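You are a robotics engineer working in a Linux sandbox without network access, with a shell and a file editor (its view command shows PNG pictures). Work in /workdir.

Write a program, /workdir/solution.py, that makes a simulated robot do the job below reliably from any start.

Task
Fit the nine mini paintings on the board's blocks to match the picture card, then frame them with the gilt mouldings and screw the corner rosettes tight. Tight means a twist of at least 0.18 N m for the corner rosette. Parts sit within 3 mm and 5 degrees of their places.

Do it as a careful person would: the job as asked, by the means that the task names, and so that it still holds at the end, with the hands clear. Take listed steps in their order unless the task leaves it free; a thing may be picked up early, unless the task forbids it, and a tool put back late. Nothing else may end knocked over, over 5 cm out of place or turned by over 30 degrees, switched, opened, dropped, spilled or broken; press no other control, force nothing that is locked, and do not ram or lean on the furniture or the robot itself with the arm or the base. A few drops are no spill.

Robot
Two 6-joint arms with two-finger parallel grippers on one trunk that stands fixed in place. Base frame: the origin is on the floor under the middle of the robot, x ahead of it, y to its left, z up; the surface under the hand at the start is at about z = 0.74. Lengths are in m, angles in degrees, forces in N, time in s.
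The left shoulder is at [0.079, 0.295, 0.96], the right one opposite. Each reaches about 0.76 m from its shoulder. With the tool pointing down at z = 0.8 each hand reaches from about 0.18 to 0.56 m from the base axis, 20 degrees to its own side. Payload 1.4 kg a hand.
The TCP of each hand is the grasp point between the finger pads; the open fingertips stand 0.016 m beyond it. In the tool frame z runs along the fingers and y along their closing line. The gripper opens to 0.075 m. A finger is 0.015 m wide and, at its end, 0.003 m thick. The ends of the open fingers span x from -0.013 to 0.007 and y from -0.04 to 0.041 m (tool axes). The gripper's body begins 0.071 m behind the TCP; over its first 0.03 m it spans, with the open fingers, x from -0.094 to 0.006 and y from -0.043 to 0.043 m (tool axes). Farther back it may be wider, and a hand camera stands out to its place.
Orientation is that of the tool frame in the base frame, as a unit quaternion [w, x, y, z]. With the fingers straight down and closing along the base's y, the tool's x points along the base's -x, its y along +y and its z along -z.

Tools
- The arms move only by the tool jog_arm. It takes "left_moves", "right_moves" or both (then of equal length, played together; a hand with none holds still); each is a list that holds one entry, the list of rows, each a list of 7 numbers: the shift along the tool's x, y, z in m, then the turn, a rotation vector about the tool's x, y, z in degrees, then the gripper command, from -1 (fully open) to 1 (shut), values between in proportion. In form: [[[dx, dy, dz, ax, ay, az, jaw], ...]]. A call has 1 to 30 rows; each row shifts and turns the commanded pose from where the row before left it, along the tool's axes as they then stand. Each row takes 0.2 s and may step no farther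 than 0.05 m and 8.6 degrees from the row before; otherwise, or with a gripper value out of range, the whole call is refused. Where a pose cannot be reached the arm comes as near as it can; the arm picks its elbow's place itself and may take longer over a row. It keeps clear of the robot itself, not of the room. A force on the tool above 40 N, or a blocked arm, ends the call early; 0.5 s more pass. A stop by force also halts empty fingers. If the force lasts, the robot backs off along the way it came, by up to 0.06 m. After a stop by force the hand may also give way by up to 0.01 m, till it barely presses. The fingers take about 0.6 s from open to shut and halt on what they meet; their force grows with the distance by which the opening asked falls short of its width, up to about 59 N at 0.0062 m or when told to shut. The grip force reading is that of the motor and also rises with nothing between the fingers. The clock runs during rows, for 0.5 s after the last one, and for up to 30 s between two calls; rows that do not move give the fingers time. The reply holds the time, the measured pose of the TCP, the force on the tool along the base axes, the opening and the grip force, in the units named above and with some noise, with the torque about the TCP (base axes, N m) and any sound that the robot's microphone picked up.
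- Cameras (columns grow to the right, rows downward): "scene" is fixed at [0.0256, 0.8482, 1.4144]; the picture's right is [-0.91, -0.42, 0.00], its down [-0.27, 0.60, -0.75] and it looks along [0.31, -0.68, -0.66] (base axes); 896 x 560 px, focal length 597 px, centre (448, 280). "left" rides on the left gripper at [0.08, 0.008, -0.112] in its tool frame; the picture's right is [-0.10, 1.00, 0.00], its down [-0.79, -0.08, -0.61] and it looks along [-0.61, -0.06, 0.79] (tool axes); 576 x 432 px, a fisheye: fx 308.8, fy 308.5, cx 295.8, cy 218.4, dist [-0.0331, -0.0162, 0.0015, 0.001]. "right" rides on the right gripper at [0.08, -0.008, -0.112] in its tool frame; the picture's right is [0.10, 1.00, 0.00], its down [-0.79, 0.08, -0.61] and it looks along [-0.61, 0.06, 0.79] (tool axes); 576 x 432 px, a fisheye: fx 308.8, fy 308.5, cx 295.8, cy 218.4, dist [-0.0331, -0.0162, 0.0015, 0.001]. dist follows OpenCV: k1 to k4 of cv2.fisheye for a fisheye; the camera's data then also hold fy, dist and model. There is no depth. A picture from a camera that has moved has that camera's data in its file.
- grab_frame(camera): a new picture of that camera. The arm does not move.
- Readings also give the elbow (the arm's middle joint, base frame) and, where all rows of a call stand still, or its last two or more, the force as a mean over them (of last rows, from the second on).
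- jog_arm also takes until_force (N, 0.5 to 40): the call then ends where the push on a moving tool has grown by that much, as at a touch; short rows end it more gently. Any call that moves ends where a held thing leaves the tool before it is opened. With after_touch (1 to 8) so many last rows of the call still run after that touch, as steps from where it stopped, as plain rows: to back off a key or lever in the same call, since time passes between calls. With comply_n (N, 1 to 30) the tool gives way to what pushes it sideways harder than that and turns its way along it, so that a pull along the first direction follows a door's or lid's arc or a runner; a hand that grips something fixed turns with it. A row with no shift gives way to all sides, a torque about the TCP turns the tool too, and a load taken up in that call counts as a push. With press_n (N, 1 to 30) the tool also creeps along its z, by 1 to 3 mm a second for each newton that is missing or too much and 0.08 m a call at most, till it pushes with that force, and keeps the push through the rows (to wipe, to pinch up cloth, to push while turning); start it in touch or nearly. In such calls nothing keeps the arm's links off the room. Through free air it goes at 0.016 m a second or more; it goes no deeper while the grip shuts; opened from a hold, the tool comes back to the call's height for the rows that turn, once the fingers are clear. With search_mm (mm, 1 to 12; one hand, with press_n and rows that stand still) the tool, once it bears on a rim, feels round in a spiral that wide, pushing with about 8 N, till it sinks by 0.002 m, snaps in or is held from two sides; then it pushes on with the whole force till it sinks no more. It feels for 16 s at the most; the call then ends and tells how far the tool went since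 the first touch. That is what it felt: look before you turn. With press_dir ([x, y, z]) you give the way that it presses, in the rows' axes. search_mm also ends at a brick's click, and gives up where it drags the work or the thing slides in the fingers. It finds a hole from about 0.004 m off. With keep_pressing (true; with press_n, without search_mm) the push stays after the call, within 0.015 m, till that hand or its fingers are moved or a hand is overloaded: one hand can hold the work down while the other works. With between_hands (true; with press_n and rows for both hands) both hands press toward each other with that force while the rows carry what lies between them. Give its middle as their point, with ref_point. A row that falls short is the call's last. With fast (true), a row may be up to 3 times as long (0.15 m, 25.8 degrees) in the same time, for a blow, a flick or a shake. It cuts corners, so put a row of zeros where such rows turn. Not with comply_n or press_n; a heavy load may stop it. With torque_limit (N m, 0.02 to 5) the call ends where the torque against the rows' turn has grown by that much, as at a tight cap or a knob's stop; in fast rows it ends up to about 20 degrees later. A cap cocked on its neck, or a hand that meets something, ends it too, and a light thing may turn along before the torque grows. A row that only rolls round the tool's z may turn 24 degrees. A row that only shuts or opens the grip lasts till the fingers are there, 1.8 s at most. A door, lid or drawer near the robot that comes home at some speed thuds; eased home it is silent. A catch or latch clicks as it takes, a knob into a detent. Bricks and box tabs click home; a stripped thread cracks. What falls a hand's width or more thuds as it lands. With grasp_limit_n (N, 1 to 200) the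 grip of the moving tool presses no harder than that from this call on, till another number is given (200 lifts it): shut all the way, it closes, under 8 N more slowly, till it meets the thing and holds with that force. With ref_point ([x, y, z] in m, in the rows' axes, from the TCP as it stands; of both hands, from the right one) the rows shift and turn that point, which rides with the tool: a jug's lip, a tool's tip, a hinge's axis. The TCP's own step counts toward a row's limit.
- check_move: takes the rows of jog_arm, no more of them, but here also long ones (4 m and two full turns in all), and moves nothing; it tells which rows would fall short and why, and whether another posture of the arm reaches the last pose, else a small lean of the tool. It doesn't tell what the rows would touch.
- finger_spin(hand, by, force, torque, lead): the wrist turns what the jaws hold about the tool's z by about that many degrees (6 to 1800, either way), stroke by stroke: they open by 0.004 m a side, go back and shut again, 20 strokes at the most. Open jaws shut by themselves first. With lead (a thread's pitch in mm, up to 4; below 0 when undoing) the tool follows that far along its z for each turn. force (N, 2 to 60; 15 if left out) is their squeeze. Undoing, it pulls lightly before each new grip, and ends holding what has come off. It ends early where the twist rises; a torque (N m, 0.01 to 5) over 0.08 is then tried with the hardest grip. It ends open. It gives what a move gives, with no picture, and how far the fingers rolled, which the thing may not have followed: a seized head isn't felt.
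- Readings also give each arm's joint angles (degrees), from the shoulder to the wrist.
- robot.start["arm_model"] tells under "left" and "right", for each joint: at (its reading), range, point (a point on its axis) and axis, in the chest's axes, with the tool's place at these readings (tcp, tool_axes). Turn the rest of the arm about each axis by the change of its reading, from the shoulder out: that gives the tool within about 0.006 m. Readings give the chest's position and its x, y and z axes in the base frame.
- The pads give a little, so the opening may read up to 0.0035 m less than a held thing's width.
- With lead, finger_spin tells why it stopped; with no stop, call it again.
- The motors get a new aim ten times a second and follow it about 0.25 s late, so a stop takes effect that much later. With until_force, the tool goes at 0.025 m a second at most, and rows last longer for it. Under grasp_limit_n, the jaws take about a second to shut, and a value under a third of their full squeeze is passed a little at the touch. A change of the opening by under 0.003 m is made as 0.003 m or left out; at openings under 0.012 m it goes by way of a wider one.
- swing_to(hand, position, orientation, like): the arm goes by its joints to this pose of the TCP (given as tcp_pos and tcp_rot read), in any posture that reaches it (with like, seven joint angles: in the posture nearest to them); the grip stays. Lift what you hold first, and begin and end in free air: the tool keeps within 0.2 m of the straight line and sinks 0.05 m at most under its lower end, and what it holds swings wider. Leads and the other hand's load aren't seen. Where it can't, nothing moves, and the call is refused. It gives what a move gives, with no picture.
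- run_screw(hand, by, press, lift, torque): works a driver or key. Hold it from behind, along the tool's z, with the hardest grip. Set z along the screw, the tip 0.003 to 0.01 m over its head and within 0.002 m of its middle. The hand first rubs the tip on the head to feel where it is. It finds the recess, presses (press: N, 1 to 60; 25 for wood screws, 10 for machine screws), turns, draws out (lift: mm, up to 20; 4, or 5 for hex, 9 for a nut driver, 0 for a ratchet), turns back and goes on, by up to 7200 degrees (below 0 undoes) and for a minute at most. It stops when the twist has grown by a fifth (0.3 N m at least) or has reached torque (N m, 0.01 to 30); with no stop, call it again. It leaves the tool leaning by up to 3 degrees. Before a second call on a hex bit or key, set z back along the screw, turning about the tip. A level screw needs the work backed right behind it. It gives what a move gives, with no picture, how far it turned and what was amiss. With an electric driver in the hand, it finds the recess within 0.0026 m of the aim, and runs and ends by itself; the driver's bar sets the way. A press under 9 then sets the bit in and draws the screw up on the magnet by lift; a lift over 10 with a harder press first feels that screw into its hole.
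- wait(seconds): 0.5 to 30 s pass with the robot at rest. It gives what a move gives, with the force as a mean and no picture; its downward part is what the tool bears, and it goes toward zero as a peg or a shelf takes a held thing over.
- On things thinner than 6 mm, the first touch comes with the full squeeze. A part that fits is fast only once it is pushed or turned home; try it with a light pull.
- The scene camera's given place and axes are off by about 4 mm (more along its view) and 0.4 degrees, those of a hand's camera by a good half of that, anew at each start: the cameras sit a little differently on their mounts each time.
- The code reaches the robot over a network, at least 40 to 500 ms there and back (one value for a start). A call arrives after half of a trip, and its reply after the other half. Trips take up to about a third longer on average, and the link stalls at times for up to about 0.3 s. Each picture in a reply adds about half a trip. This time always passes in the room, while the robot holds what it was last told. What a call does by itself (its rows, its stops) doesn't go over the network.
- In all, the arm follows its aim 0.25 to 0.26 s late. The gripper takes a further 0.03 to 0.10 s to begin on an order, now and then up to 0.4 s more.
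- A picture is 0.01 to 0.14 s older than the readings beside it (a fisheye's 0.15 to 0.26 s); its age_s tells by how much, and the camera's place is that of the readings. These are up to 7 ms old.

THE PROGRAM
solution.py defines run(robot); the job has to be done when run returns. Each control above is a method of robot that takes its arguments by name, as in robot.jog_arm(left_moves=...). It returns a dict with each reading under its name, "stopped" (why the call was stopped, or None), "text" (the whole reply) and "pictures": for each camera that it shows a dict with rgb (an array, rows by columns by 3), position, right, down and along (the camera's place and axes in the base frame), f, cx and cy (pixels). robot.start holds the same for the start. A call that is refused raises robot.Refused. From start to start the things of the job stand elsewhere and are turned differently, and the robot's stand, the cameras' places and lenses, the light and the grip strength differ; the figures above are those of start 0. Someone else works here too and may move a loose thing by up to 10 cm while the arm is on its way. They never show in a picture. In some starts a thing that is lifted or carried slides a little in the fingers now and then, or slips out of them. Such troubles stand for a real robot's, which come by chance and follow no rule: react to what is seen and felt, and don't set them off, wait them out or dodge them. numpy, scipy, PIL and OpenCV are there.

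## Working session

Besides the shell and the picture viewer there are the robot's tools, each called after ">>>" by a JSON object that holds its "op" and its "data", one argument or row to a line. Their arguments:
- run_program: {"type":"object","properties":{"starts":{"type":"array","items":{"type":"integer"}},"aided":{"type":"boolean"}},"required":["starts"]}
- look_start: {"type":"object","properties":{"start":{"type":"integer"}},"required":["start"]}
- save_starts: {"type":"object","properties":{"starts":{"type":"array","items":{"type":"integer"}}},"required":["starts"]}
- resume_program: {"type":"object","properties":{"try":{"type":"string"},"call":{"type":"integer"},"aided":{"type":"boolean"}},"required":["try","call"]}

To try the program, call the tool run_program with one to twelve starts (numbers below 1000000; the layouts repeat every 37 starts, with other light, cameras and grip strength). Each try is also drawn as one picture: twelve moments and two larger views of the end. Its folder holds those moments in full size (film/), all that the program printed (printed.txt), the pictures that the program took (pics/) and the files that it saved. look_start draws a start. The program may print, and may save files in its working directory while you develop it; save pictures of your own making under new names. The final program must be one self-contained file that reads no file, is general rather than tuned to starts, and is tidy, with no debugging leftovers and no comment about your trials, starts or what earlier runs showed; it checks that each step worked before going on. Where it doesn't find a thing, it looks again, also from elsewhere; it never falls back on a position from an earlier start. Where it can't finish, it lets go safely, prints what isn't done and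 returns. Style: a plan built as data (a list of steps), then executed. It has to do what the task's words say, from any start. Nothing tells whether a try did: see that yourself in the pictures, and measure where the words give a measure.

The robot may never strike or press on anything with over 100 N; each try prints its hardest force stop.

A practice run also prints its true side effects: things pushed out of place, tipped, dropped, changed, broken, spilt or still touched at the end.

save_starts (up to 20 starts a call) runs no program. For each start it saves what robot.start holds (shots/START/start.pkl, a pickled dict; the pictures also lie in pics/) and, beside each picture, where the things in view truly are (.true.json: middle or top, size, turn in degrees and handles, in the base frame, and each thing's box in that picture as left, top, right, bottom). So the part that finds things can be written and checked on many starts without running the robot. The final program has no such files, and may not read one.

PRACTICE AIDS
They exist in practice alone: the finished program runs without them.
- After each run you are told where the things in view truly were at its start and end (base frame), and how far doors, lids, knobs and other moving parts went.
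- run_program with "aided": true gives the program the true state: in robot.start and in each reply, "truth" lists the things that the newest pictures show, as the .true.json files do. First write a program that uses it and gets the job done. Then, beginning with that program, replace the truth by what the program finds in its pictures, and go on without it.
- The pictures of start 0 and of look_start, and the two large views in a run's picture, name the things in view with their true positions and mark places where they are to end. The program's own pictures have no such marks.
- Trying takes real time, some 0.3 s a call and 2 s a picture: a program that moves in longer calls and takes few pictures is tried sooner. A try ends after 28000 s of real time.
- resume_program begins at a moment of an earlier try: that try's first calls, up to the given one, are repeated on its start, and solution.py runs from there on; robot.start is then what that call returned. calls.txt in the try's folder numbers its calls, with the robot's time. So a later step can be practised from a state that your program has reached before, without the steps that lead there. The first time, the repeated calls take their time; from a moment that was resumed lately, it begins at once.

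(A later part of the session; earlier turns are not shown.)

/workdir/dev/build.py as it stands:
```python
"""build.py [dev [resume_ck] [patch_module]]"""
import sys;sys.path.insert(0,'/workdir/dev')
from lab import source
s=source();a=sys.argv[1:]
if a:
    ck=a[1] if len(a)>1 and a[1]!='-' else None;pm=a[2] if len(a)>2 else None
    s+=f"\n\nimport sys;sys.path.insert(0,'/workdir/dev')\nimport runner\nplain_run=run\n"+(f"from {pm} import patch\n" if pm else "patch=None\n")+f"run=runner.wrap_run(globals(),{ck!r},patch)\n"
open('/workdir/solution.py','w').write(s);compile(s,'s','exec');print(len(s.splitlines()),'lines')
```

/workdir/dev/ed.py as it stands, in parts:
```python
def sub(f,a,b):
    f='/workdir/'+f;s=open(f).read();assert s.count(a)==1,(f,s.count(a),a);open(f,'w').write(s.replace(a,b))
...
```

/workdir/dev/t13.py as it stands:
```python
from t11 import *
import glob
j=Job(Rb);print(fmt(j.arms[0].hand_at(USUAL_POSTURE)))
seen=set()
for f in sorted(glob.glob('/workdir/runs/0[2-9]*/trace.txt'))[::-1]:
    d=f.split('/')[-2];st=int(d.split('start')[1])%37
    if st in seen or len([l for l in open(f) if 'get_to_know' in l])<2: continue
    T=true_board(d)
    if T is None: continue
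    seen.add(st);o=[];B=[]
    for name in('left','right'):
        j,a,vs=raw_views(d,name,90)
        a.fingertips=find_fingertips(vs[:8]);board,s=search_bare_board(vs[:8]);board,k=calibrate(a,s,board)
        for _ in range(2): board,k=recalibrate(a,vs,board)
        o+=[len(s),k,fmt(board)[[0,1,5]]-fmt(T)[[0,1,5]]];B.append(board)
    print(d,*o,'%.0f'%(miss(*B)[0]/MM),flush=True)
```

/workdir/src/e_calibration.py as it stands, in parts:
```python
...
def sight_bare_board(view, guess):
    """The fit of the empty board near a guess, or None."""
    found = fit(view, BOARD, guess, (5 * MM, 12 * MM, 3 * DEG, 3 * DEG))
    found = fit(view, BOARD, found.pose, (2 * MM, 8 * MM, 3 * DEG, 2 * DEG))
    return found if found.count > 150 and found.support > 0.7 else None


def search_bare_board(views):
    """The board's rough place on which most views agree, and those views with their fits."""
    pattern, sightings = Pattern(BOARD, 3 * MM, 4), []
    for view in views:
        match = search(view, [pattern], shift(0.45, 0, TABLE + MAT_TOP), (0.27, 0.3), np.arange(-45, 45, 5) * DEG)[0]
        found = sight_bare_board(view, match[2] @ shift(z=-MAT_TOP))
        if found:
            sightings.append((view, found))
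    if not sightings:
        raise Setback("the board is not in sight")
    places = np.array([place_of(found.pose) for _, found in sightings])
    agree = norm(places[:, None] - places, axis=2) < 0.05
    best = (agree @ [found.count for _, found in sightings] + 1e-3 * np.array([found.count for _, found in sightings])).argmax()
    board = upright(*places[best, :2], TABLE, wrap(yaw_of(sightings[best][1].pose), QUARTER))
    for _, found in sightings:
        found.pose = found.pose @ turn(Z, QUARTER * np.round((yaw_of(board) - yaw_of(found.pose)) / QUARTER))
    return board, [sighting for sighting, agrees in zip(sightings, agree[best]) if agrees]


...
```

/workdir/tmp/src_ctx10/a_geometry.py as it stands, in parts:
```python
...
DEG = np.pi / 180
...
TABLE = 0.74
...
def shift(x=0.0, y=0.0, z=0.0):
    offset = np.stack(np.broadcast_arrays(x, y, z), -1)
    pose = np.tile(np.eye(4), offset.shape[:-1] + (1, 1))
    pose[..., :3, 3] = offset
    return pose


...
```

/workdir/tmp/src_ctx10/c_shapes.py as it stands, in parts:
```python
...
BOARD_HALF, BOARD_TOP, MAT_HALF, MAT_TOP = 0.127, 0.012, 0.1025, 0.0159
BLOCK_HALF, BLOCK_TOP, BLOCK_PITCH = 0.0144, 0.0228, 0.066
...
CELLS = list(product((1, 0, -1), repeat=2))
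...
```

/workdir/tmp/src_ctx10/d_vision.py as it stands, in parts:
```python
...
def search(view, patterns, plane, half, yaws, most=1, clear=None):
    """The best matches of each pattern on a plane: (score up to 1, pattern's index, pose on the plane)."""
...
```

```bash
cd /workdir; cat src/c_shapes.py
```

```text
# --------------------------------------------------------------------------------------- shapes
# Each thing's frame lies under its middle, with z up. A shape is a list of upright prisms.

BLUE, WOOD, DARK, BLOCK = (105, 135, 165), (175, 120, 70), (62, 52, 45), (225, 165, 100)
GOLD, RED, WHITE, PALE, GREY = (165, 120, 42), (150, 30, 35), (225, 215, 195), (170, 160, 140), (130, 135, 140)
BOARD_HALF, BOARD_TOP, MAT_HALF, MAT_TOP = 0.127, 0.012, 0.1025, 0.0159
BLOCK_HALF, BLOCK_TOP, BLOCK_PITCH = 0.0144, 0.0228, 0.066
STUD_OUT, STUD_TOP = 0.1147, 0.0335
TILE_HALF, TILE_PITCH = 0.027, 0.071
CELLS = list(product((1, 0, -1), repeat=2))


@dataclass
class Prism:
    """An outline (counter-clockwise) between two heights, in a colour on a ground. Without a ground the
    colour is a picture, and the edges may show as any step of colour. A dark side shows its upper
    edge as well as its lower one. Heights, ground and darkness may be given side by side."""
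    outline: np.ndarray
    bottom: object
    top: object
    colour: object
    ground: object
    spacing: float = 4 * MM
    dark_sides: object = False

    @cached_property
    def rim(self):
        """Points along the outline, the outward direction at each, and the number of its side."""
        points, outward, sides = [], [], []
        for side, (start, end) in enumerate(zip(self.outline, np.roll(self.outline, -1, 0))):
            count = max(1, round(norm(end - start) / self.spacing))
            inset = (count > 4) * np.linspace(0.3, -0.3, count)
            points.extend(start + (end - start) * ((np.arange(count) + 0.5 + inset) / count)[:, None])
            outward.extend([unit(end - start) @ [[0, -1, 0], [1, 0, 0]]] * count)
            sides.extend([side] * count)
        return np.array(points), np.array(outward), np.array(sides)

    @cached_property
    def hull(self):
        points = np.vstack([self.outline, self.rim[0][::3]])
        return np.vstack([np.c_[points, np.full(len(points), z)] for z in (np.min(self.bottom), np.max(self.top))])

    def covers(self, points, margin=0.0):
        """Whether these points (x, y) lie within the outline, widened by a margin."""
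        outward = unit(np.roll(self.outline, -1, 0) - self.outline) @ [[0, -1], [1, 0]]
        return (points @ outward.T < (self.outline * outward).sum(1) + margin).all(-1)

    def moved(self, pose):
        return replace(self, outline=self.outline @ pose[:2, :2].T + pose[:2, 3],
                       bottom=np.add(self.bottom, pose[2, 3]), top=np.add(self.top, pose[2, 3]))


def box(half_x, half_y=None, x=0.0, y=0.0):
    return np.array([(1, 1), (-1, 1), (-1, -1), (1, -1)]) * (half_x, half_y or half_x) + (x, y)


def disc(radius, sides):
    angles = np.arange(sides) * 2 * np.pi / sides
    return np.c_[np.cos(angles), np.sin(angles)] * radius


def painting_shape(art):
    return [Prism(box(0.0251), 0, 0.012, art, None, 2 * MM, True)]


BOARD = [Prism(box(BOARD_HALF), 0.003, BOARD_TOP, WOOD, BLUE, 7 * MM),
         Prism(box(MAT_HALF), 0.0128, MAT_TOP, DARK, WOOD, 6 * MM),
         *(Prism(box(BLOCK_HALF, None, i * BLOCK_PITCH, j * BLOCK_PITCH), BLOCK_TOP, BLOCK_TOP, BLOCK, DARK)
           for i, j in CELLS)]
STUDS = [Prism(box(0.007, None, x, y), BOARD_TOP, STUD_TOP, GREY, WOOD) for x, y in box(STUD_OUT)]
MOULDING_SHAPE = [Prism(np.array([(126.5, 11.9), (-126.5, 11.9), (-102.7, -11.9), (102.7, -11.9)]) * MM,
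                        0, (0.013, 0.0125, 0.012, 0.0125), GOLD, BLUE, 3 * MM, (False, True, False, True))]
MOULDING_ENDS = np.array([(-0.1, 0, 0), (0.1, 0, 0)])
MITRES = [replace(MOULDING_SHAPE[0], ground=(GOLD, BLUE, GOLD, BLUE), spacing=1.5 * MM, dark_sides=False)]
LAID_MOULDING = [replace(MOULDING_SHAPE[0], bottom=(-0.009, 0, MAT_TOP - BOARD_TOP, 0), ground=(BLUE, GOLD, DARK, GOLD))]
OUTER_EDGE, INNER_EDGE = ([replace(LAID_MOULDING[0], ground=ground)] for ground in ((BLUE, GOLD, GOLD, GOLD), (GOLD, GOLD, DARK, GOLD)))
ROSETTE_SHAPE = [Prism(disc(0.016, 48), 0, 0.0093, GOLD, BLUE), Prism(disc(0.0049, 16), 0.0122, 0.0126, RED, GOLD)]
SET_ROSETTE = [replace(ROSETTE_SHAPE[0], ground=GOLD)]
GEM = [replace(ROSETTE_SHAPE[1], outline=disc(0.0049, 32))]
CARD = [Prism(box(0.1365), 0, 0, GOLD, WHITE, 10 * MM), Prism(box(0.1106), 0, 0, DARK, GOLD, 8 * MM),
        *(Prism(box(TILE_HALF, None, i * TILE_PITCH, j * TILE_PITCH), 0, 0, GREY, DARK, 8 * MM) for i, j in CELLS)]
CARD_SHEET = np.c_[box(0.215, 0.154, 0.06), np.zeros(4)]
CARD_STAND = turn(X, 60 * DEG) @ shift(0, 0.153)
FINGERTIP = np.array([(0, 38.0), (7, 35.7), (12, 42.7), (0, 40.5)]) * MM
FINGERTIPS = [Prism(outline, 0, 0, (45, 42, 40), GREY, 0.7 * MM) for outline in (FINGERTIP, FINGERTIP[::-1] * (1, -1))]
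FINGERTIP_PLANE = shift(-0.0035) @ turn(Y, -QUARTER)


@dataclass(eq=False)
class Kind:
    """A kind of part: its width between the fingers, how far above its foot the fingertips hold it,
    the hand's greatest tilt when fitting it, how the hand may stand to it (degrees) and where along it,
    how the hand may roll about the fingers, and the part's turns that look different."""
    name: str
    width: float
    depth: float
    most_tilt: float
    headings: tuple
    offsets: tuple = (0,)
    rolls: tuple = (0,)
    yaws: tuple = (0,)

    @cached_property
    def grips(self):
        """The heading, offset, roll and tilt of each grasp."""
        return np.array(list(product(self.headings, self.offsets, self.rolls, TILTS))).T

    @cached_property
    def grasps(self):
        """The hand's pose on the part in each grasp."""
        heading, offset, roll, tilt = self.grips
        return turn(Z, heading * DEG) @ stance(offset, 0, self.depth + PINCH, 0, tilt) @ upright(0, 0, -PINCH, roll * DEG)


TILTS = (-25, -15, 0, 10, 20, 30, 40, 47)
PINCH = 3 * MM
PAINTING = Kind("painting", 0.05, 3 * MM, 20, (0, 90, 180, 270), yaws=tuple(range(0, 360, 15)))
MOULDING = Kind("moulding", 0.024, 7 * MM, 30, (0, 180), (-0.08, -0.055, 0, 0.055), yaws=tuple(range(0, 180, 4)))
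ROSETTE = Kind("rosette", 0.032, 2.5 * MM, 10, (0,))
NUDGE = replace(MOULDING, width=0, depth=3 * MM, offsets=(0,))
FINGER = Kind("finger", 0, 1 * MM, 47, tuple(range(0, 360, 15)), rolls=(-90, 0, 90))
MIDDLE_BLOCK = replace(PAINTING, name="board", width=2 * BLOCK_HALF, depth=MAT_TOP + 2 * MM)
MIDDLE_PAINTING = replace(PAINTING, name="board", depth=MAT_TOP + 4 * MM)

BACKS = {PAINTING: [*painting_shape(np.full((9, 9, 3), WHITE, np.float32)), Prism(box(0.015), 0.012, 0.012, np.full((9, 9, 3), PALE, np.float32), None)],
         ROSETTE: [Prism(disc(0.016, 48), 0.0033, 0.0126, GOLD, BLUE), Prism(disc(0.0028, 12), 0.0126, 0.0126, DARK, GOLD)]}

# Where the parts belong, in the board's frame; the top of the card's picture points away from the robot.
PAINTING_PLACES = [upright(row * BLOCK_PITCH, column * BLOCK_PITCH, MAT_TOP, -QUARTER) for row, column in CELLS]
MOULDING_PLACES = [turn(Z, quarters * QUARTER) @ shift(0, STUD_OUT, BOARD_TOP) for quarters in (3, 0, 2, 1)]
ROSETTE_PLACES = [shift(x, y, STUD_TOP) for x, y in box(STUD_OUT)]
SUNK, SEATED = -2 * MM, -8 * MM  # a rosette's height over its place when on its stud, and when screwed home


def finger_points(gap, side):
    """Points whose hull hides as much of a hand camera's picture as one finger does."""
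    return np.array([(-0.0035, 0, 0), (0.0035, 0, 0), (-0.0035, 0.003, 0), (0.0035, 0.003, 0), (-0.003, 0.02, 0.055),
                     (0.004, 0, 0.072), (0.004, 0.033, 0.071), (0.06, 0, 0.072), (0.06, 0.025, 0.072)]
                    ) * (1, side, 1) + (0, side * gap / 2, 0)


def palm_points(gap):
    half = max(0.045, gap / 2 + 0.022)
    return np.array(list(product((0.004, 0.096), (-half, half), (0.072, 0.125))))


def hand_cloud(gap):
    """Points all over the fingers, the gripper's body and the camera, in the hand's frame."""
    tip = np.array([(-3.5, 0, 0), (3.5, 0, 0), (-3.5, 3, 0), (3.5, 3, 0)]) * MM
    root = np.array([(4, 0, 72), (60, 0, 72), (-3, 28, 72), (75, 25, 72)]) * MM
    finger = np.vstack([tip + (root - tip) * share for share in (0, 0.07, 0.15, 0.25, 0.4, 0.6, 0.8, 1)]) + (0, gap / 2, 0)
    body = list(product((0.004, 0.05, 0.096), (-0.06, 0, 0.06), (0.072, 0.1, 0.125)))
    camera = np.vstack([np.eye(3), -np.eye(3)]) * 0.016 + (-0.0775, 0, 0.128)
    return np.vstack([finger, finger * (1, -1, 1), body, camera, [(-0.03, 0, 0.125), (0.13, 0, 0.2)]])
```

```bash
cd /workdir/dev; python - <<'EOF'
from ed import *
sub('src/e_calibration.py','''        match = search(view, [pattern], shift(0.45, 0, TABLE + MAT_TOP), (0.27, 0.3), np.arange(-45, 45, 5) * DEG)[0]
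        found = sight_bare_board(view, match[2] @ shift(z=-MAT_TOP))
        if found:
            sightings.append((view, found))
''','''        *_, match = search(view, [pattern], shift(0.45, 0, TABLE + MAT_TOP), (0.27, 0.3), np.arange(-45, 45, 5) * DEG)[0]
        fits = [sight_bare_board(view, match @ shift(i * BLOCK_PITCH, j * BLOCK_PITCH, -MAT_TOP)) for i, j in CELLS]
        if any(fits):
            sightings.append((view, max(filter(None, fits), key=lambda found: found.count)))
''')
sub('src/e_calibration.py','''    """The board's rough place on which most views agree, and those views with their fits."""''','''    """The board's rough place on which most views agree, and those views with their fits.
    A match may be off by a row of blocks, so its neighbours are tried too."""''')
EOF
time timeout 570 python t13.py
```

```text
[427.1 300.  849.3   0.   -0.    0. ]
040_start2008 3 13 [ 0.3 -3.7 -1. ] 6 13 [ 0.8  0.5 -0.5] 4
038_start1148 3 10 [ 0.   0.1 -0.5] 3 10 [ 0.2  1.1 -0.5] 1
035_start8 5 12 [-0.7 -1.2  0.1] 4 11 [ 1.8  2.1 -0.2] 4
035_start7 4 11 [-0.6 -2.   0.1] 3 11 [-2.   1.1 -0.2] 3
035_start5 6 13 [ 2.9 -0.8  0.6] 6 12 [-0.6  1.9  0.4] 4
035_start4 5 12 [ 0.9 -1.4  0.2] 5 13 [-2.6  0.6  0.6] 4
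035_start3 4 11 [-1.  -1.2  0. ] 4 11 [ 0.7 -0.2  0. ] 2
035_start0 4 11 [-0.2 -1.1 -0. ] 3 11 [-0.5  0.2 -0.2] 1
034_start9 6 13 [ 2.  -0.9  0.4] 6 13 [-2.2  0.1  0.8] 4
034_start27 6 13 [ 2.1 -1.8 -0.2] 6 13 [ 2.7  1.8 -0.3] 4
034_start12 6 13 [ 2.2 -2.3  0.2] 5 12 [ 2.1 -0.7 -0.3] 2
033_start32 6 13 [-0.6 -0.6 -0.1] 6 13 [0.7 1.  0.1] 2
033_start23 6 13 [ 1.9 -1.8 -0.6] 6 13 [-1.2  1.2  0. ] 4
033_start22 4 12 [-2.8 -0.3 -0.7] 5 12 [ 5.5  1.1 -0.6] 8
033_start20 3 10 [ 0.  -1.2  0.4] 3 10 [1.2 0.6 0.3] 2
033_start2 4 11 [-0.8 -0.1  0.1] 3 10 [-0.8  0.   0.2] 0
031_start6 5 12 [-0.3 -0.8  0.1] 5 11 [0.1 0.6 0.4] 1
real	7m13.707s
user	13m28.788s
sys	0m0.423s
```

```bash
cd /workdir; python dev/build.py dev
```

```text
2072 lines
```

>>> {"op": "run_program", "data": {
  "starts": [2008,13,14,15,16,17,18,19],
  "aided": true
}}

```text
start 2008: the program ran to its end; ended at 3040 s after 1938 calls; force stops 1, the hardest at 40 N; side effects: none; picture: runs/041_start2008/film.png
truly, at the start (base frame, m): mounting board middle [0.489, -0.045, 0.757], turned 79.0 degrees; mini painting middle [0.463, 0.315, 0.746], turned -55.0 degrees; mini painting middle [0.367, 0.262, 0.746], turned 35.0 degrees; mini painting middle [0.689, 0.038, 0.746], turned -174.0 degrees; mini painting middle [0.722, 0.284, 0.746], turned -42.0 degrees; mini painting middle [0.349, 0.46, 0.746], turned -175.0 degrees; mini painting middle [0.351, 0.161, 0.746], turned 85.0 degrees; mini painting middle [0.586, 0.441, 0.746], turned -145.0 degrees; mini painting middle [0.549, 0.216, 0.746], turned -165.0 degrees; mini painting middle [0.477, 0.47, 0.746], turned -160.0 degrees; gilt moulding middle [0.485, -0.365, 0.747], turned -179.0 degrees; gilt moulding middle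 [0.448, -0.242, 0.747], turned -180.0 degrees; gilt moulding middle [0.454, -0.285, 0.747], turned -179.0 degrees; gilt moulding middle [0.425, -0.554, 0.747], turned -10.0 degrees; corner rosette middle [0.32, -0.479, 0.746], turned -111.0 degrees; corner rosette middle [0.315, -0.406, 0.746], turned 92.0 degrees
truly, at the end (base frame, m): mounting board middle [0.477, -0.037, 0.757], turned 80.0 degrees; mini painting middle [0.553, 0.016, 0.762], turned -100.0 degrees; mini painting middle [0.542, -0.049, 0.762], turned -100.0 degrees; mini painting middle [0.53, -0.114, 0.762], turned -100.0 degrees; mini painting middle [0.489, 0.028, 0.762], turned -100.0 degrees; mini painting middle [0.477, -0.037, 0.762], turned -101.0 degrees; mini painting middle [0.465, -0.102, 0.762], turned -100.0 degrees; mini painting middle [0.424, 0.039, 0.762], turned -100.0 degrees; mini painting middle [0.411, -0.025, 0.762], turned -100.0 degrees; mini painting middle [0.4, -0.09, 0.762], turned -101.0 degrees; gilt moulding middle [0.456, -0.15, 0.759], turned -10.0 degrees; gilt moulding middle [0.497, 0.076, 0.759], turned 170.0 degrees; gilt moulding middle [0.364, -0.017, 0.759], turned -100.0 degrees; gilt moulding middle [0.59, -0.057, 0.759], turned 79.0 degrees; corner rosette middle [0.343, -0.129, 0.772], turned -107.0 degrees; corner rosette middle [0.61, 0.055, 0.772], turned 9.0 degrees
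fit painting 3: stopped in row 1 (left hand): the arm was blocked (hand on something outside); the commanded pose is now the measured one
recover: stopped in row 2 (left hand): the arm was blocked (hand on something outside); the commanded pose is now the measured one
fit painting 4: stopped in row 2 (left hand): the force on the tool passed its limit at 40 N (the readings are from after the stop); the commanded pose is now the measured one
fit painting 5: stopped in row 15 (left hand): the arm was blocked; the commanded pose is now the measured one
fit painting 7: the board is not where it was
fit painting 3: stopped in row 2 (left hand): the arm was blocked; the commanded pose is now the measured one
check moulding 1: stopped in row 8 (left hand): the arm was blocked; the commanded pose is now the measured one
check moulding 2: the board is not where it was
check painting 7: the board is not where it was
check rosette 2: the board is not where it was
check painting 5: the painting does not sit in its place
Done.

start 13: the program ran to its end; ended at 3031 s after 1693 calls; force stops 0; side effects: none; picture: runs/041_start13/film.png
truly, at the start (base frame, m): mounting board middle [0.43, -0.01, 0.757], turned -90.0 degrees; mini painting middle [0.563, 0.279, 0.746], turned -37.0 degrees; mini painting middle [0.278, 0.185, 0.746], turned 173.0 degrees; mini painting middle [0.361, 0.262, 0.746], turned -22.0 degrees; mini painting middle [0.454, 0.385, 0.746], turned 74.0 degrees; mini painting middle [0.35, 0.366, 0.746], turned -67.0 degrees; mini painting middle [0.446, 0.279, 0.746], turned -83.0 degrees; mini painting middle [0.322, 0.465, 0.746], turned -167.0 degrees; mini painting middle [0.478, 0.175, 0.746], turned -50.0 degrees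; mini painting middle [0.547, 0.379, 0.746], turned 167.0 degrees; gilt moulding middle [0.458, -0.18, 0.747], turned 5.0 degrees; gilt moulding middle [0.377, -0.289, 0.747], turned -177.0 degrees; gilt moulding middle [0.265, -0.004, 0.747], turned 94.0 degrees; gilt moulding middle [0.528, -0.386, 0.747], turned -19.0 degrees; corner rosette middle [0.558, -0.509, 0.746], turned 20.0 degrees; corner rosette middle [0.481, -0.474, 0.746], turned -69.0 degrees
truly, at the end (base frame, m): mounting board middle [0.407, 0.016, 0.757], turned -92.0 degrees; mini painting middle [0.475, 0.08, 0.762], turned -92.0 degrees; mini painting middle [0.473, 0.014, 0.762], turned -92.0 degrees; mini painting middle [0.471, -0.052, 0.762], turned -92.0 degrees; mini painting middle [0.409, 0.082, 0.762], turned -91.0 degrees; mini painting middle [0.407, 0.016, 0.762], turned -92.0 degrees; mini painting middle [0.405, -0.05, 0.762], turned -92.0 degrees; mini painting middle [0.343, 0.084, 0.762], turned -93.0 degrees; mini painting middle [0.341, 0.018, 0.762], turned -92.0 degrees; mini painting middle [0.339, -0.047, 0.762], turned -92.0 degrees; gilt moulding middle [0.403, -0.1, 0.759], turned -2.0 degrees; gilt moulding middle [0.412, 0.13, 0.759], turned 178.0 degrees; gilt moulding middle [0.293, 0.019, 0.759], turned -92.0 degrees; gilt moulding middle [0.522, 0.012, 0.759], turned 88.0 degrees; corner rosette middle [0.518, -0.103, 0.772], turned 68.0 degrees; corner rosette middle [0.288, -0.095, 0.772], turned -51.0 degrees
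bring the board within reach: stopped in row 6 (left hand): the held thing left the tool; the commanded pose is now the measured one
fit painting 5: the painting is not where it was
lay moulding 4: stopped in row 6 (right hand): the held thing left the tool; the commanded pose is now the measured one
check painting 3: the painting does not sit in its place
Done.

start 14: the program ran to its end; ended at 3244 s after 1704 calls; force stops 0; side effects: none; picture: runs/041_start14/film.png
truly, at the start (base frame, m): mounting board middle [0.378, 0.071, 0.757], turned -99.0 degrees; mini painting middle [0.595, 0.231, 0.746], turned -120.0 degrees; mini painting middle [0.38, 0.505, 0.746], turned 92.0 degrees; mini painting middle [0.6, 0.446, 0.746], turned -72.0 degrees; mini painting middle [0.261, 0.429, 0.746], turned -146.0 degrees; mini painting middle [0.353, 0.346, 0.746], turned 99.0 degrees; mini painting middle [0.476, 0.578, 0.746], turned -26.0 degrees; mini painting middle [0.262, 0.277, 0.746], turned 114.0 degrees; mini painting middle [0.358, 0.268, 0.746], turned 74.0 degrees; mini painting middle [0.304, 0.579, 0.746], turned -6.0 degrees; gilt moulding middle [0.22, -0.252, 0.747], turned 90.0 degrees; gilt moulding middle [0.419, -0.131, 0.747], turned 0.0 degrees; gilt moulding middle [0.408, -0.199, 0.747], turned 179.0 degrees; gilt moulding middle [0.435, -0.245, 0.747], turned 1.0 degrees; corner rosette middle [0.294, -0.376, 0.746], turned -150.0 degrees; corner rosette middle [0.533, -0.424, 0.746], turned 156.0 degrees
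truly, at the end (base frame, m): mounting board middle [0.382, 0.058, 0.757], turned -99.0 degrees; mini painting middle [0.457, 0.112, 0.762], turned -99.0 degrees; mini painting middle [0.447, 0.047, 0.762], turned -98.0 degrees; mini painting middle [0.437, -0.018, 0.762], turned -98.0 degrees; mini painting middle [0.392, 0.123, 0.762], turned -99.0 degrees; mini painting middle [0.382, 0.058, 0.762], turned -99.0 degrees; mini painting middle [0.372, -0.008, 0.762], turned -99.0 degrees; mini painting middle [0.327, 0.133, 0.762], turned -99.0 degrees; mini painting middle [0.317, 0.068, 0.762], turned -98.0 degrees; mini painting middle [0.307, 0.003, 0.762], turned -98.0 degrees; gilt moulding middle [0.269, 0.075, 0.759], turned -99.0 degrees; gilt moulding middle [0.364, -0.056, 0.759], turned -9.0 degrees; gilt moulding middle [0.401, 0.172, 0.759], turned 171.0 degrees; gilt moulding middle [0.495, 0.039, 0.759], turned 81.0 degrees; corner rosette middle [0.25, -0.038, 0.772], turned -139.0 degrees; corner rosette middle [0.513, 0.154, 0.772], turned 111.0 degrees
lay moulding 4: right hand out of reach, approached as far as the arm can
Done.

start 15: the program ran to its end; ended at 2468 s after 1545 calls; force stops 0; side effects: none; picture: runs/041_start15/film.png
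truly, at the start (base frame, m): mounting board middle [0.408, 0.079, 0.757], turned 4.0 degrees; mini painting middle [0.298, 0.267, 0.746], turned 141.0 degrees; mini painting middle [0.216, 0.553, 0.746], turned 166.0 degrees; mini painting middle [0.57, 0.506, 0.746], turned -74.0 degrees; mini painting middle [0.451, 0.48, 0.746], turned -170.0 degrees; mini painting middle [0.414, 0.279, 0.746], turned 139.0 degrees; mini painting middle [0.226, 0.069, 0.746], turned -167.0 degrees; mini painting middle [0.345, 0.434, 0.746], turned 12.0 degrees; mini painting middle [0.474, 0.555, 0.746], turned -174.0 degrees; mini painting middle [0.488, 0.359, 0.746], turned -100.0 degrees; gilt moulding middle [0.365, -0.094, 0.747], turned 1.0 degrees; gilt moulding middle [0.333, -0.156, 0.747], turned 178.0 degrees; gilt moulding middle [0.38, -0.202, 0.747], turned -180.0 degrees; gilt moulding middle [0.378, -0.301, 0.747], turned 6.0 degrees; corner rosette middle [0.631, -0.232, 0.746], turned -88.0 degrees; corner rosette middle [0.557, -0.159, 0.746], turned -34.0 degrees
truly, at the end (base frame, m): mounting board middle [0.403, 0.059, 0.757], turned 4.0 degrees; mini painting middle [0.464, 0.129, 0.762], turned -86.0 degrees; mini painting middle [0.469, 0.063, 0.762], turned -86.0 degrees; mini painting middle [0.473, -0.003, 0.762], turned -86.0 degrees; mini painting middle [0.398, 0.125, 0.762], turned -86.0 degrees; mini painting middle [0.403, 0.06, 0.762], turned -86.0 degrees; mini painting middle [0.407, -0.007, 0.762], turned -86.0 degrees; mini painting middle [0.332, 0.12, 0.762], turned -86.0 degrees; mini painting middle [0.337, 0.054, 0.762], turned -86.0 degrees; mini painting middle [0.342, -0.011, 0.762], turned -86.0 degrees; gilt moulding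 middle [0.412, -0.055, 0.759], turned 4.0 degrees; gilt moulding middle [0.288, 0.05, 0.759], turned -86.0 degrees; gilt moulding middle [0.396, 0.174, 0.759], turned -176.0 degrees; gilt moulding middle [0.519, 0.067, 0.759], turned 94.0 degrees; corner rosette middle [0.509, 0.182, 0.772], turned -1.0 degrees; corner rosette middle [0.525, -0.048, 0.772], turned 23.0 degrees
fit painting 6: the painting does not go onto its block
recover: the spot on the table is not free
start rosette 1: the rosette is not where it was
Done.

start 16: the program ran to its end; ended at 2300 s after 1371 calls; force stops 0; side effects: none; picture: runs/041_start16/film.png
truly, at the start (base frame, m): mounting board middle [0.402, 0.03, 0.757], turned -94.0 degrees; mini painting middle [0.472, 0.315, 0.746], turned -91.0 degrees; mini painting middle [0.301, 0.224, 0.746], turned -162.0 degrees; mini painting middle [0.399, 0.417, 0.746], turned -67.0 degrees; mini painting middle [0.564, 0.319, 0.746], turned 27.0 degrees; mini painting middle [0.288, 0.307, 0.746], turned 63.0 degrees; mini painting middle [0.314, 0.513, 0.746], turned -115.0 degrees; mini painting middle [0.448, 0.556, 0.746], turned -31.0 degrees; mini painting middle [0.264, 0.398, 0.746], turned -58.0 degrees; mini painting middle [0.449, 0.22, 0.746], turned -121.0 degrees; gilt moulding middle [0.388, -0.144, 0.747], turned 3.0 degrees; gilt moulding middle [0.387, -0.196, 0.747], turned 177.0 degrees; gilt moulding middle [0.38, -0.252, 0.747], turned -180.0 degrees; gilt moulding middle [0.566, -0.413, 0.747], turned 3.0 degrees; corner rosette middle [0.652, -0.18, 0.746], turned 149.0 degrees; corner rosette middle [0.346, -0.362, 0.746], turned 30.0 degrees
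truly, at the end (base frame, m): mounting board middle [0.395, 0.023, 0.757], turned -91.0 degrees; mini painting middle [0.463, 0.087, 0.762], turned -91.0 degrees; mini painting middle [0.461, 0.022, 0.762], turned -92.0 degrees; mini painting middle [0.459, -0.044, 0.762], turned -91.0 degrees; mini painting middle [0.396, 0.089, 0.762], turned -91.0 degrees; mini painting middle [0.395, 0.024, 0.762], turned -92.0 degrees; mini painting middle [0.393, -0.042, 0.762], turned -91.0 degrees; mini painting middle [0.331, 0.091, 0.762], turned -91.0 degrees; mini painting middle [0.329, 0.025, 0.762], turned -92.0 degrees; mini painting middle [0.328, -0.041, 0.762], turned -91.0 degrees; gilt moulding middle [0.392, -0.091, 0.759], turned -1.0 degrees; gilt moulding middle [0.28, 0.026, 0.759], turned -91.0 degrees; gilt moulding middle [0.398, 0.138, 0.759], turned 178.0 degrees; gilt moulding middle [0.51, 0.02, 0.759], turned 89.0 degrees; corner rosette middle [0.507, -0.095, 0.772], turned -165.0 degrees; corner rosette middle [0.283, 0.141, 0.772], turned 64.0 degrees
fit painting 8: the painting is not where it was
Done.

start 17: the program ran to its end; ended at 900 s after 604 calls; force stops 0; side effects: none; picture: runs/041_start17/film.png
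truly, at the start (base frame, m): mounting board middle [0.404, 0.089, 0.757], turned -82.0 degrees; mini painting middle [0.364, 0.453, 0.746], turned -60.0 degrees; mini painting middle [0.287, 0.275, 0.746], turned 2.0 degrees; mini painting middle [0.543, 0.517, 0.746], turned -165.0 degrees; mini painting middle [0.447, 0.585, 0.746], turned 136.0 degrees; mini painting middle [0.281, 0.52, 0.746], turned 4.0 degrees; mini painting middle [0.479, 0.366, 0.746], turned -1.0 degrees; mini painting middle [0.282, 0.378, 0.746], turned 13.0 degrees; mini painting middle [0.597, 0.257, 0.746], turned -95.0 degrees; mini painting middle [0.404, 0.298, 0.746], turned -163.0 degrees; gilt moulding middle [0.43, -0.09, 0.747], turned 0.0 degrees; gilt moulding middle [0.626, 0.046, 0.747], turned 89.0 degrees; gilt moulding middle [0.393, -0.189, 0.747], turned -180.0 degrees; gilt moulding middle [0.468, -0.3, 0.747], turned -1.0 degrees; corner rosette middle [0.363, -0.137, 0.746], turned 117.0 degrees; corner rosette middle [0.589, -0.164, 0.746], turned -120.0 degrees
truly, at the end (base frame, m): mounting board middle [0.394, 0.023, 0.757], turned -90.0 degrees; mini painting middle [0.46, 0.089, 0.762], turned -90.0 degrees; mini painting middle [0.461, 0.024, 0.762], turned -90.0 degrees; mini painting middle [0.461, -0.043, 0.762], turned -90.0 degrees; mini painting middle [0.394, 0.089, 0.762], turned -90.0 degrees; mini painting middle [0.395, 0.024, 0.762], turned -90.0 degrees; mini painting middle [0.395, -0.043, 0.762], turned -89.0 degrees; mini painting middle [0.328, 0.089, 0.762], turned -90.0 degrees; mini painting middle [0.329, 0.023, 0.762], turned -90.0 degrees; mini painting middle [0.329, -0.044, 0.762], turned -90.0 degrees; gilt moulding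 middle [0.396, -0.095, 0.759], turned 0.0 degrees; gilt moulding middle [0.672, 0.052, 0.747], turned 92.0 degrees; gilt moulding middle [0.394, 0.138, 0.759], turned -179.0 degrees; gilt moulding middle [0.513, 0.025, 0.759], turned 91.0 degrees; corner rosette middle [0.363, -0.137, 0.746], turned 117.0 degrees; corner rosette middle [0.589, -0.164, 0.746], turned -120.0 degrees
lay moulding 4: the moulding lies out of reach
lay moulding 4: the moulding lies out of reach
lay moulding 4: the moulding lies out of reach
lay moulding 4: the moulding lies out of reach
lay moulding 4: the moulding lies out of reach
lay moulding 4: the moulding lies out of reach
lay moulding 4: the moulding lies out of reach
lay moulding 4: the moulding lies out of reach
Not done: lay moulding 4; check moulding 4; start rosette 1; start rosette 2; start rosette 3; start rosette 4; tighten rosette 1; tighten rosette 2; tighten rosette 3; tighten rosette 4; check painting 1; check painting 2; check painting 3; check painting 4; check painting 5; check painting 6; check painting 7; check painting 8; check painting 9; check rosette 1; check rosette 2; check rosette 3; check rosette 4; slide the board back

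start 18: the program ran to its end; ended at 3073 s after 1797 calls; force stops 0; side effects: none; picture: runs/041_start18/film.png
truly, at the start (base frame, m): mounting board middle [0.465, -0.005, 0.757], turned -101.0 degrees; mini painting middle [0.477, 0.361, 0.746], turned 8.0 degrees; mini painting middle [0.306, 0.188, 0.746], turned -91.0 degrees; mini painting middle [0.722, 0.335, 0.746], turned -96.0 degrees; mini painting middle [0.562, 0.326, 0.746], turned -143.0 degrees; mini painting middle [0.368, 0.367, 0.746], turned -92.0 degrees; mini painting middle [0.437, 0.283, 0.746], turned 77.0 degrees; mini painting middle [0.317, 0.283, 0.746], turned 78.0 degrees; mini painting middle [0.504, 0.211, 0.746], turned -178.0 degrees; mini painting middle [0.3, 0.456, 0.746], turned -152.0 degrees; gilt moulding middle [0.453, -0.201, 0.747], turned 0.0 degrees; gilt moulding middle [0.408, -0.287, 0.747], turned 175.0 degrees; gilt moulding middle [0.259, -0.049, 0.747], turned -95.0 degrees; gilt moulding middle [0.591, -0.378, 0.747], turned -85.0 degrees; corner rosette middle [0.275, -0.359, 0.746], turned 8.0 degrees; corner rosette middle [0.316, -0.411, 0.746], turned -4.0 degrees
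truly, at the end (base frame, m): mounting board middle [0.454, -0.004, 0.757], turned -99.0 degrees; mini painting middle [0.529, 0.05, 0.762], turned -99.0 degrees; mini painting middle [0.519, -0.015, 0.762], turned -99.0 degrees; mini painting middle [0.508, -0.08, 0.762], turned -99.0 degrees; mini painting middle [0.464, 0.061, 0.762], turned -99.0 degrees; mini painting middle [0.454, -0.004, 0.762], turned -100.0 degrees; mini painting middle [0.443, -0.07, 0.762], turned -100.0 degrees; mini painting middle [0.399, 0.071, 0.762], turned -99.0 degrees; mini painting middle [0.389, 0.006, 0.762], turned -99.0 degrees; mini painting middle [0.378, -0.059, 0.762], turned -99.0 degrees; gilt moulding middle [0.568, -0.022, 0.759], turned 80.0 degrees; gilt moulding middle [0.473, 0.109, 0.759], turned 171.0 degrees; gilt moulding middle [0.341, 0.013, 0.759], turned -99.0 degrees; gilt moulding middle [0.436, -0.118, 0.759], turned -9.0 degrees; corner rosette middle [0.55, -0.136, 0.772], turned -5.0 degrees; corner rosette middle [0.585, 0.091, 0.772], turned -62.0 degrees
find lost parts: a moulding is not to be found
find lost parts: a moulding is not to be found
find lost parts: a moulding is not to be found
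fit painting 3: left hand out of reach, approached as far as the arm can
fit painting 6: the painting is not where it was
slide the board back: the board did not come along
check painting 5: the painting does not sit in its place
Done.

start 19: the program ran to its end; ended at 3074 s after 1888 calls; force stops 1, the hardest at 40 N; side effects: none; picture: runs/041_start19/film.png
truly, at the start (base frame, m): mounting board middle [0.359, -0.011, 0.757], turned -95.0 degrees; mini painting middle [0.237, 0.289, 0.746], turned -38.0 degrees; mini painting middle [0.463, 0.185, 0.746], turned 68.0 degrees; mini painting middle [0.473, 0.439, 0.746], turned 165.0 degrees; mini painting middle [0.55, 0.19, 0.746], turned 59.0 degrees; mini painting middle [0.352, 0.372, 0.746], turned -81.0 degrees; mini painting middle [0.567, 0.029, 0.746], turned 169.0 degrees; mini painting middle [0.427, 0.278, 0.746], turned -123.0 degrees; mini painting middle [0.339, 0.278, 0.746], turned -101.0 degrees; mini painting middle [0.536, 0.346, 0.746], turned 15.0 degrees; gilt moulding middle [0.374, -0.225, 0.747], turned 13.0 degrees; gilt moulding middle [0.588, -0.21, 0.747], turned 91.0 degrees; gilt moulding middle [0.345, -0.309, 0.747], turned -180.0 degrees; gilt moulding middle [0.368, -0.364, 0.747], turned 1.0 degrees; corner rosette middle [0.438, -0.503, 0.746], turned -175.0 degrees; corner rosette middle [0.322, -0.491, 0.746], turned 88.0 degrees
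truly, at the end (base frame, m): mounting board middle [0.366, -0.007, 0.757], turned -96.0 degrees; mini painting middle [0.439, 0.052, 0.762], turned -96.0 degrees; mini painting middle [0.432, -0.013, 0.762], turned -96.0 degrees; mini painting middle [0.425, -0.079, 0.762], turned -96.0 degrees; mini painting middle [0.373, 0.059, 0.762], turned -96.0 degrees; mini painting middle [0.366, -0.006, 0.762], turned -95.0 degrees; mini painting middle [0.359, -0.072, 0.762], turned -95.0 degrees; mini painting middle [0.308, 0.066, 0.762], turned -96.0 degrees; mini painting middle [0.301, 0.001, 0.762], turned -96.0 degrees; mini painting middle [0.294, -0.065, 0.762], turned -96.0 degrees; gilt moulding middle [0.355, -0.121, 0.759], turned -6.0 degrees; gilt moulding middle [0.251, 0.005, 0.759], turned 84.0 degrees; gilt moulding middle [0.379, 0.107, 0.759], turned 174.0 degrees; gilt moulding middle [0.481, -0.019, 0.759], turned 84.0 degrees; corner rosette middle [0.24, -0.109, 0.772], turned -1.0 degrees; corner rosette middle [0.469, -0.133, 0.772], turned 175.0 degrees
lay moulding 4: the moulding is not where it was
lay moulding 4: the moulding is not where it was
lay moulding 4: stopped in row 4 (right hand): the held thing left the tool; the commanded pose is now the measured one
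lay moulding 4: the moulding is not where it was
lay moulding 4: right hand out of reach, approached as far as the arm can
recover: the spot on the table is not free
start rosette 2: stopped in row 7 (right hand): the held thing left the tool; the commanded pose is now the measured one
turn parts face up: stopped in row 11 (right hand): the held thing left the tool; the commanded pose is now the measured one
start rosette 2: stopped in row 3 (right hand): the force on the tool passed its limit at 40 N (the readings are from after the stop); the commanded pose is now the measured one
clear the board: the rosette is not where it was
Done.
```

```bash
cd /workdir; grep -n "survey\|push\|slide_board\|SETBACK\|=====.*moulding" runs/041_start17/trace.txt | sed -E 's/ +/ /g' | cut -c1-520 | head -30
```

```text
4: 69 125.6 survey ['(0.364 0.452 0.738 h-61 t0)', '(0.287 0.275 0.740 h2 t0)', '(0.549 0.519 0.739 h-165 t-0)', '(0.451 0.586 0.741 h136 t0)', '(0.280 0.519 0.743 h5 t-0)', '(0.481 0.366 0.740 h-1 t0)', '(0.283 0.378 0.739 h13 t-0)', '(0.600 0.255 0.740 h-94 t-0)', '(0.405 0.298 0.739 h-163 t0)', '(0.469 -0.299 0.739 h180 t0)', '(0.364 -0.136 0.739 h-0 t0)', '(0.393 -0.189 0.738 h0 t-0)', '(0.492 -0.444 0.739 h0 t0)', '(0.435 -0.092 0.737 h180 t0)', '(0.286 -0.248 0.739 h0 t0)', '(0.635 0.045 0.737 h-91 t0)', '(0.
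15: 86 177.1 slide_board (0.405 0.089 0.740 h8 t0) (0.398 0.020 0.740 h0 t0)
29: 108 210.2 slide_board (0.395 0.022 0.740 h0 t-0)
150: 357 515.9 ===== lay moulding 1 real 675 cpu 74
173: 408 581.4 ===== lay moulding 2 real 766 cpu 81
196: 456 650.9 ===== lay moulding 3 real 847 cpu 86
216: 495 698.6 ===== lay moulding 4 real 909 cpu 91
217: 495 698.6 push moulding (0.635 0.045 0.737 h-91 t0) (0.621 -0.049 0.737 h19 t0) 0.06
222: 506 721.9 push None
243: 552 835.2 push moulding (0.675 0.051 0.738 h-88 t0) (0.666 -0.044 0.738 h22 t0) 0.08
244: 552 835.2 SETBACK Setback('the moulding lies out of reach')
249: 561 850.6 ===== lay moulding 4 real 1046 cpu 134
250: 561 850.6 push moulding (0.675 0.051 0.738 h-88 t0) (0.666 -0.044 0.738 h22 t0) 0.08
251: 561 850.6 SETBACK Setback('the moulding lies out of reach')
253: 567 857.8 ===== lay moulding 4 real 1050 cpu 134
254: 567 857.8 push moulding (0.675 0.051 0.738 h-88 t0) (0.666 -0.044 0.738 h22 t0) 0.08
255: 567 857.8 SETBACK Setback('the moulding lies out of reach')
257: 573 864.1 ===== lay moulding 4 real 1054 cpu 135
258: 573 864.1 push moulding (0.675 0.051 0.738 h-88 t0) (0.669 0.163 0.738 h-63 t0) 0.14
259: 573 864.1 SETBACK Setback('the moulding lies out of reach')
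261: 579 870.5 ===== lay moulding 4 real 1057 cpu 135
262: 579 870.5 push moulding (0.675 0.051 0.738 h-88 t0) (0.666 -0.044 0.738 h22 t0) 0.08
263: 579 870.5 SETBACK Setback('the moulding lies out of reach')
265: 585 876.8 ===== lay moulding 4 real 1061 cpu 136
266: 585 876.8 push moulding (0.675 0.051 0.738 h-88 t0) (0.666 -0.044 0.738 h22 t0) 0.08
267: 585 876.8 SETBACK Setback('the moulding lies out of reach')
269: 591 883.2 ===== lay moulding 4 real 1064 cpu 136
270: 591 883.2 push moulding (0.675 0.051 0.738 h-88 t0) (0.666 -0.044 0.738 h22 t0) 0.08
271: 591 883.2 SETBACK Setback('the moulding lies out of reach')
273: 597 889.5 ===== lay moulding 4 real 1068 cpu 137
```

```bash
cd /workdir; grep  "SETBACK\| ! \|push\|slide_board" runs/041_start2008/trace.txt | sed -E 's/ +/ /g' | cut -c1-170 | head -50
```

```text
 87 181.2 slide_board (0.489 -0.047 0.740 h-12 t0) (0.410 0.000 0.740 h0 t0)
 109 215.4 slide_board (0.410 -0.003 0.741 h-1 t-0)
 181 299.6 ! jog_arm [('stopped', 'stopped in row 1 (left hand): the arm was blocked (hand on something outside); the commanded pose is now the measured one')]
 182 300.7 SETBACK Setback('stopped in row 1 (left hand): the arm was blocked (hand on something outside); the commanded pose is now the measured one')
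 184 303.3 ! jog_arm [('stopped', 'stopped in row 2 (left hand): the arm was blocked; the commanded pose is now the measured one')]
 186 305.6 ! jog_arm [('stopped', 'stopped in row 2 (left hand): the arm was blocked (hand on something outside); the commanded pose is now the measured one')]
 187 306.6 SETBACK Setback('stopped in row 2 (left hand): the arm was blocked (hand on something outside); the commanded pose is now the measured one')
 203 325.1 ! jog_arm [('stopped', 'stopped in row 2 (left hand): the force on the tool passed its limit at 40 N (the readings are from after the stop); the commanded pose
 204 326.1 SETBACK Setback('stopped in row 2 (left hand): the force on the tool passed its limit at 40 N (the readings are from after the stop); the commanded pose is now
 211 336.8 ! jog_arm [('stopped', 'stopped in row 15 (left hand): the arm was blocked; the commanded pose is now the measured one')]
 212 337.9 SETBACK Setback('stopped in row 15 (left hand): the arm was blocked; the commanded pose is now the measured one')
 284 423.0 SETBACK Setback('the board is not where it was')
 347 496.4 push painting (0.701 0.029 0.741 h-175 t0) (0.703 0.004 0.741 h95 t0) 0.10
 353 508.1 ! jog_arm [('stopped', 'stopped in row 2 (left hand): the arm was blocked; the commanded pose is now the measured one')]
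 354 509.3 SETBACK Setback('stopped in row 2 (left hand): the arm was blocked; the commanded pose is now the measured one')
 360 515.5 push painting (0.747 0.285 0.741 h-42 t0) (0.744 0.253 0.741 h68 t0) 0.06
 376 542.8 push (0.747 0.334 0.742 h-5 t0)
 484 666.5 push painting (0.697 0.033 0.740 h-175 t0) (0.687 0.007 0.740 h95 t0) 0.02
 496 687.8 push (0.692 0.058 0.742 h-174 t-0)
1059 1479.7 ! jog_arm [('stopped', 'stopped in row 8 (left hand): the arm was blocked; the commanded pose is now the measured one')]
1060 1480.8 SETBACK Setback('stopped in row 8 (left hand): the arm was blocked; the commanded pose is now the measured one')
1068 1489.2 SETBACK Setback('the board is not where it was')
1203 1755.8 ! jog_arm [('stopped', 'stopped in row 25 (left hand): the torque grew by the amount asked; the commanded pose is now the measured one')]
1252 1836.8 ! jog_arm [('stopped', 'stopped in row 13 (left hand): the torque grew by the amount asked; the commanded pose is now the measured one')]
1363 2078.0 ! jog_arm [('stopped', 'stopped in row 15 (left hand): the torque grew by the amount asked; the commanded pose is now the measured one')]
1500 2337.4 ! jog_arm [('stopped', 'stopped in row 15 (right hand): the torque grew by the amount asked; the commanded pose is now the measured one')]
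1651 2605.5 ! jog_arm [('stopped', 'stopped in row 25 (right hand): the held thing left the tool; the commanded pose is now the measured one')]
1668 2632.2 ! jog_arm [('stopped', 'stopped in row 13 (right hand): the torque grew by the amount asked; the commanded pose is now the measured one')]
1717 2713.8 SETBACK Setback('the board is not where it was')
1732 2733.9 SETBACK Setback('the board is not where it was')
1748 2759.0 slide_board (0.410 -0.000 0.739 h-1 t-0) (0.477 -0.039 0.740 h-12 t0)
1786 2815.2 slide_board (0.485 -0.039 0.740 h-11 t-0)
1800 2839.1 SETBACK Setback('the painting does not sit in its place')
1850 2917.3 slide_board (0.485 -0.038 0.740 h-11 t0) (0.410 0.000 0.740 h0 t0)
1878 2955.4 slide_board (0.414 0.002 0.740 h1 t-0)
1902 2982.9 slide_board (0.416 0.003 0.740 h1 t-0) (0.477 -0.038 0.740 h-12 t0)
1934 3031.1 slide_board (0.478 -0.041 0.740 h-11 t-0)
```

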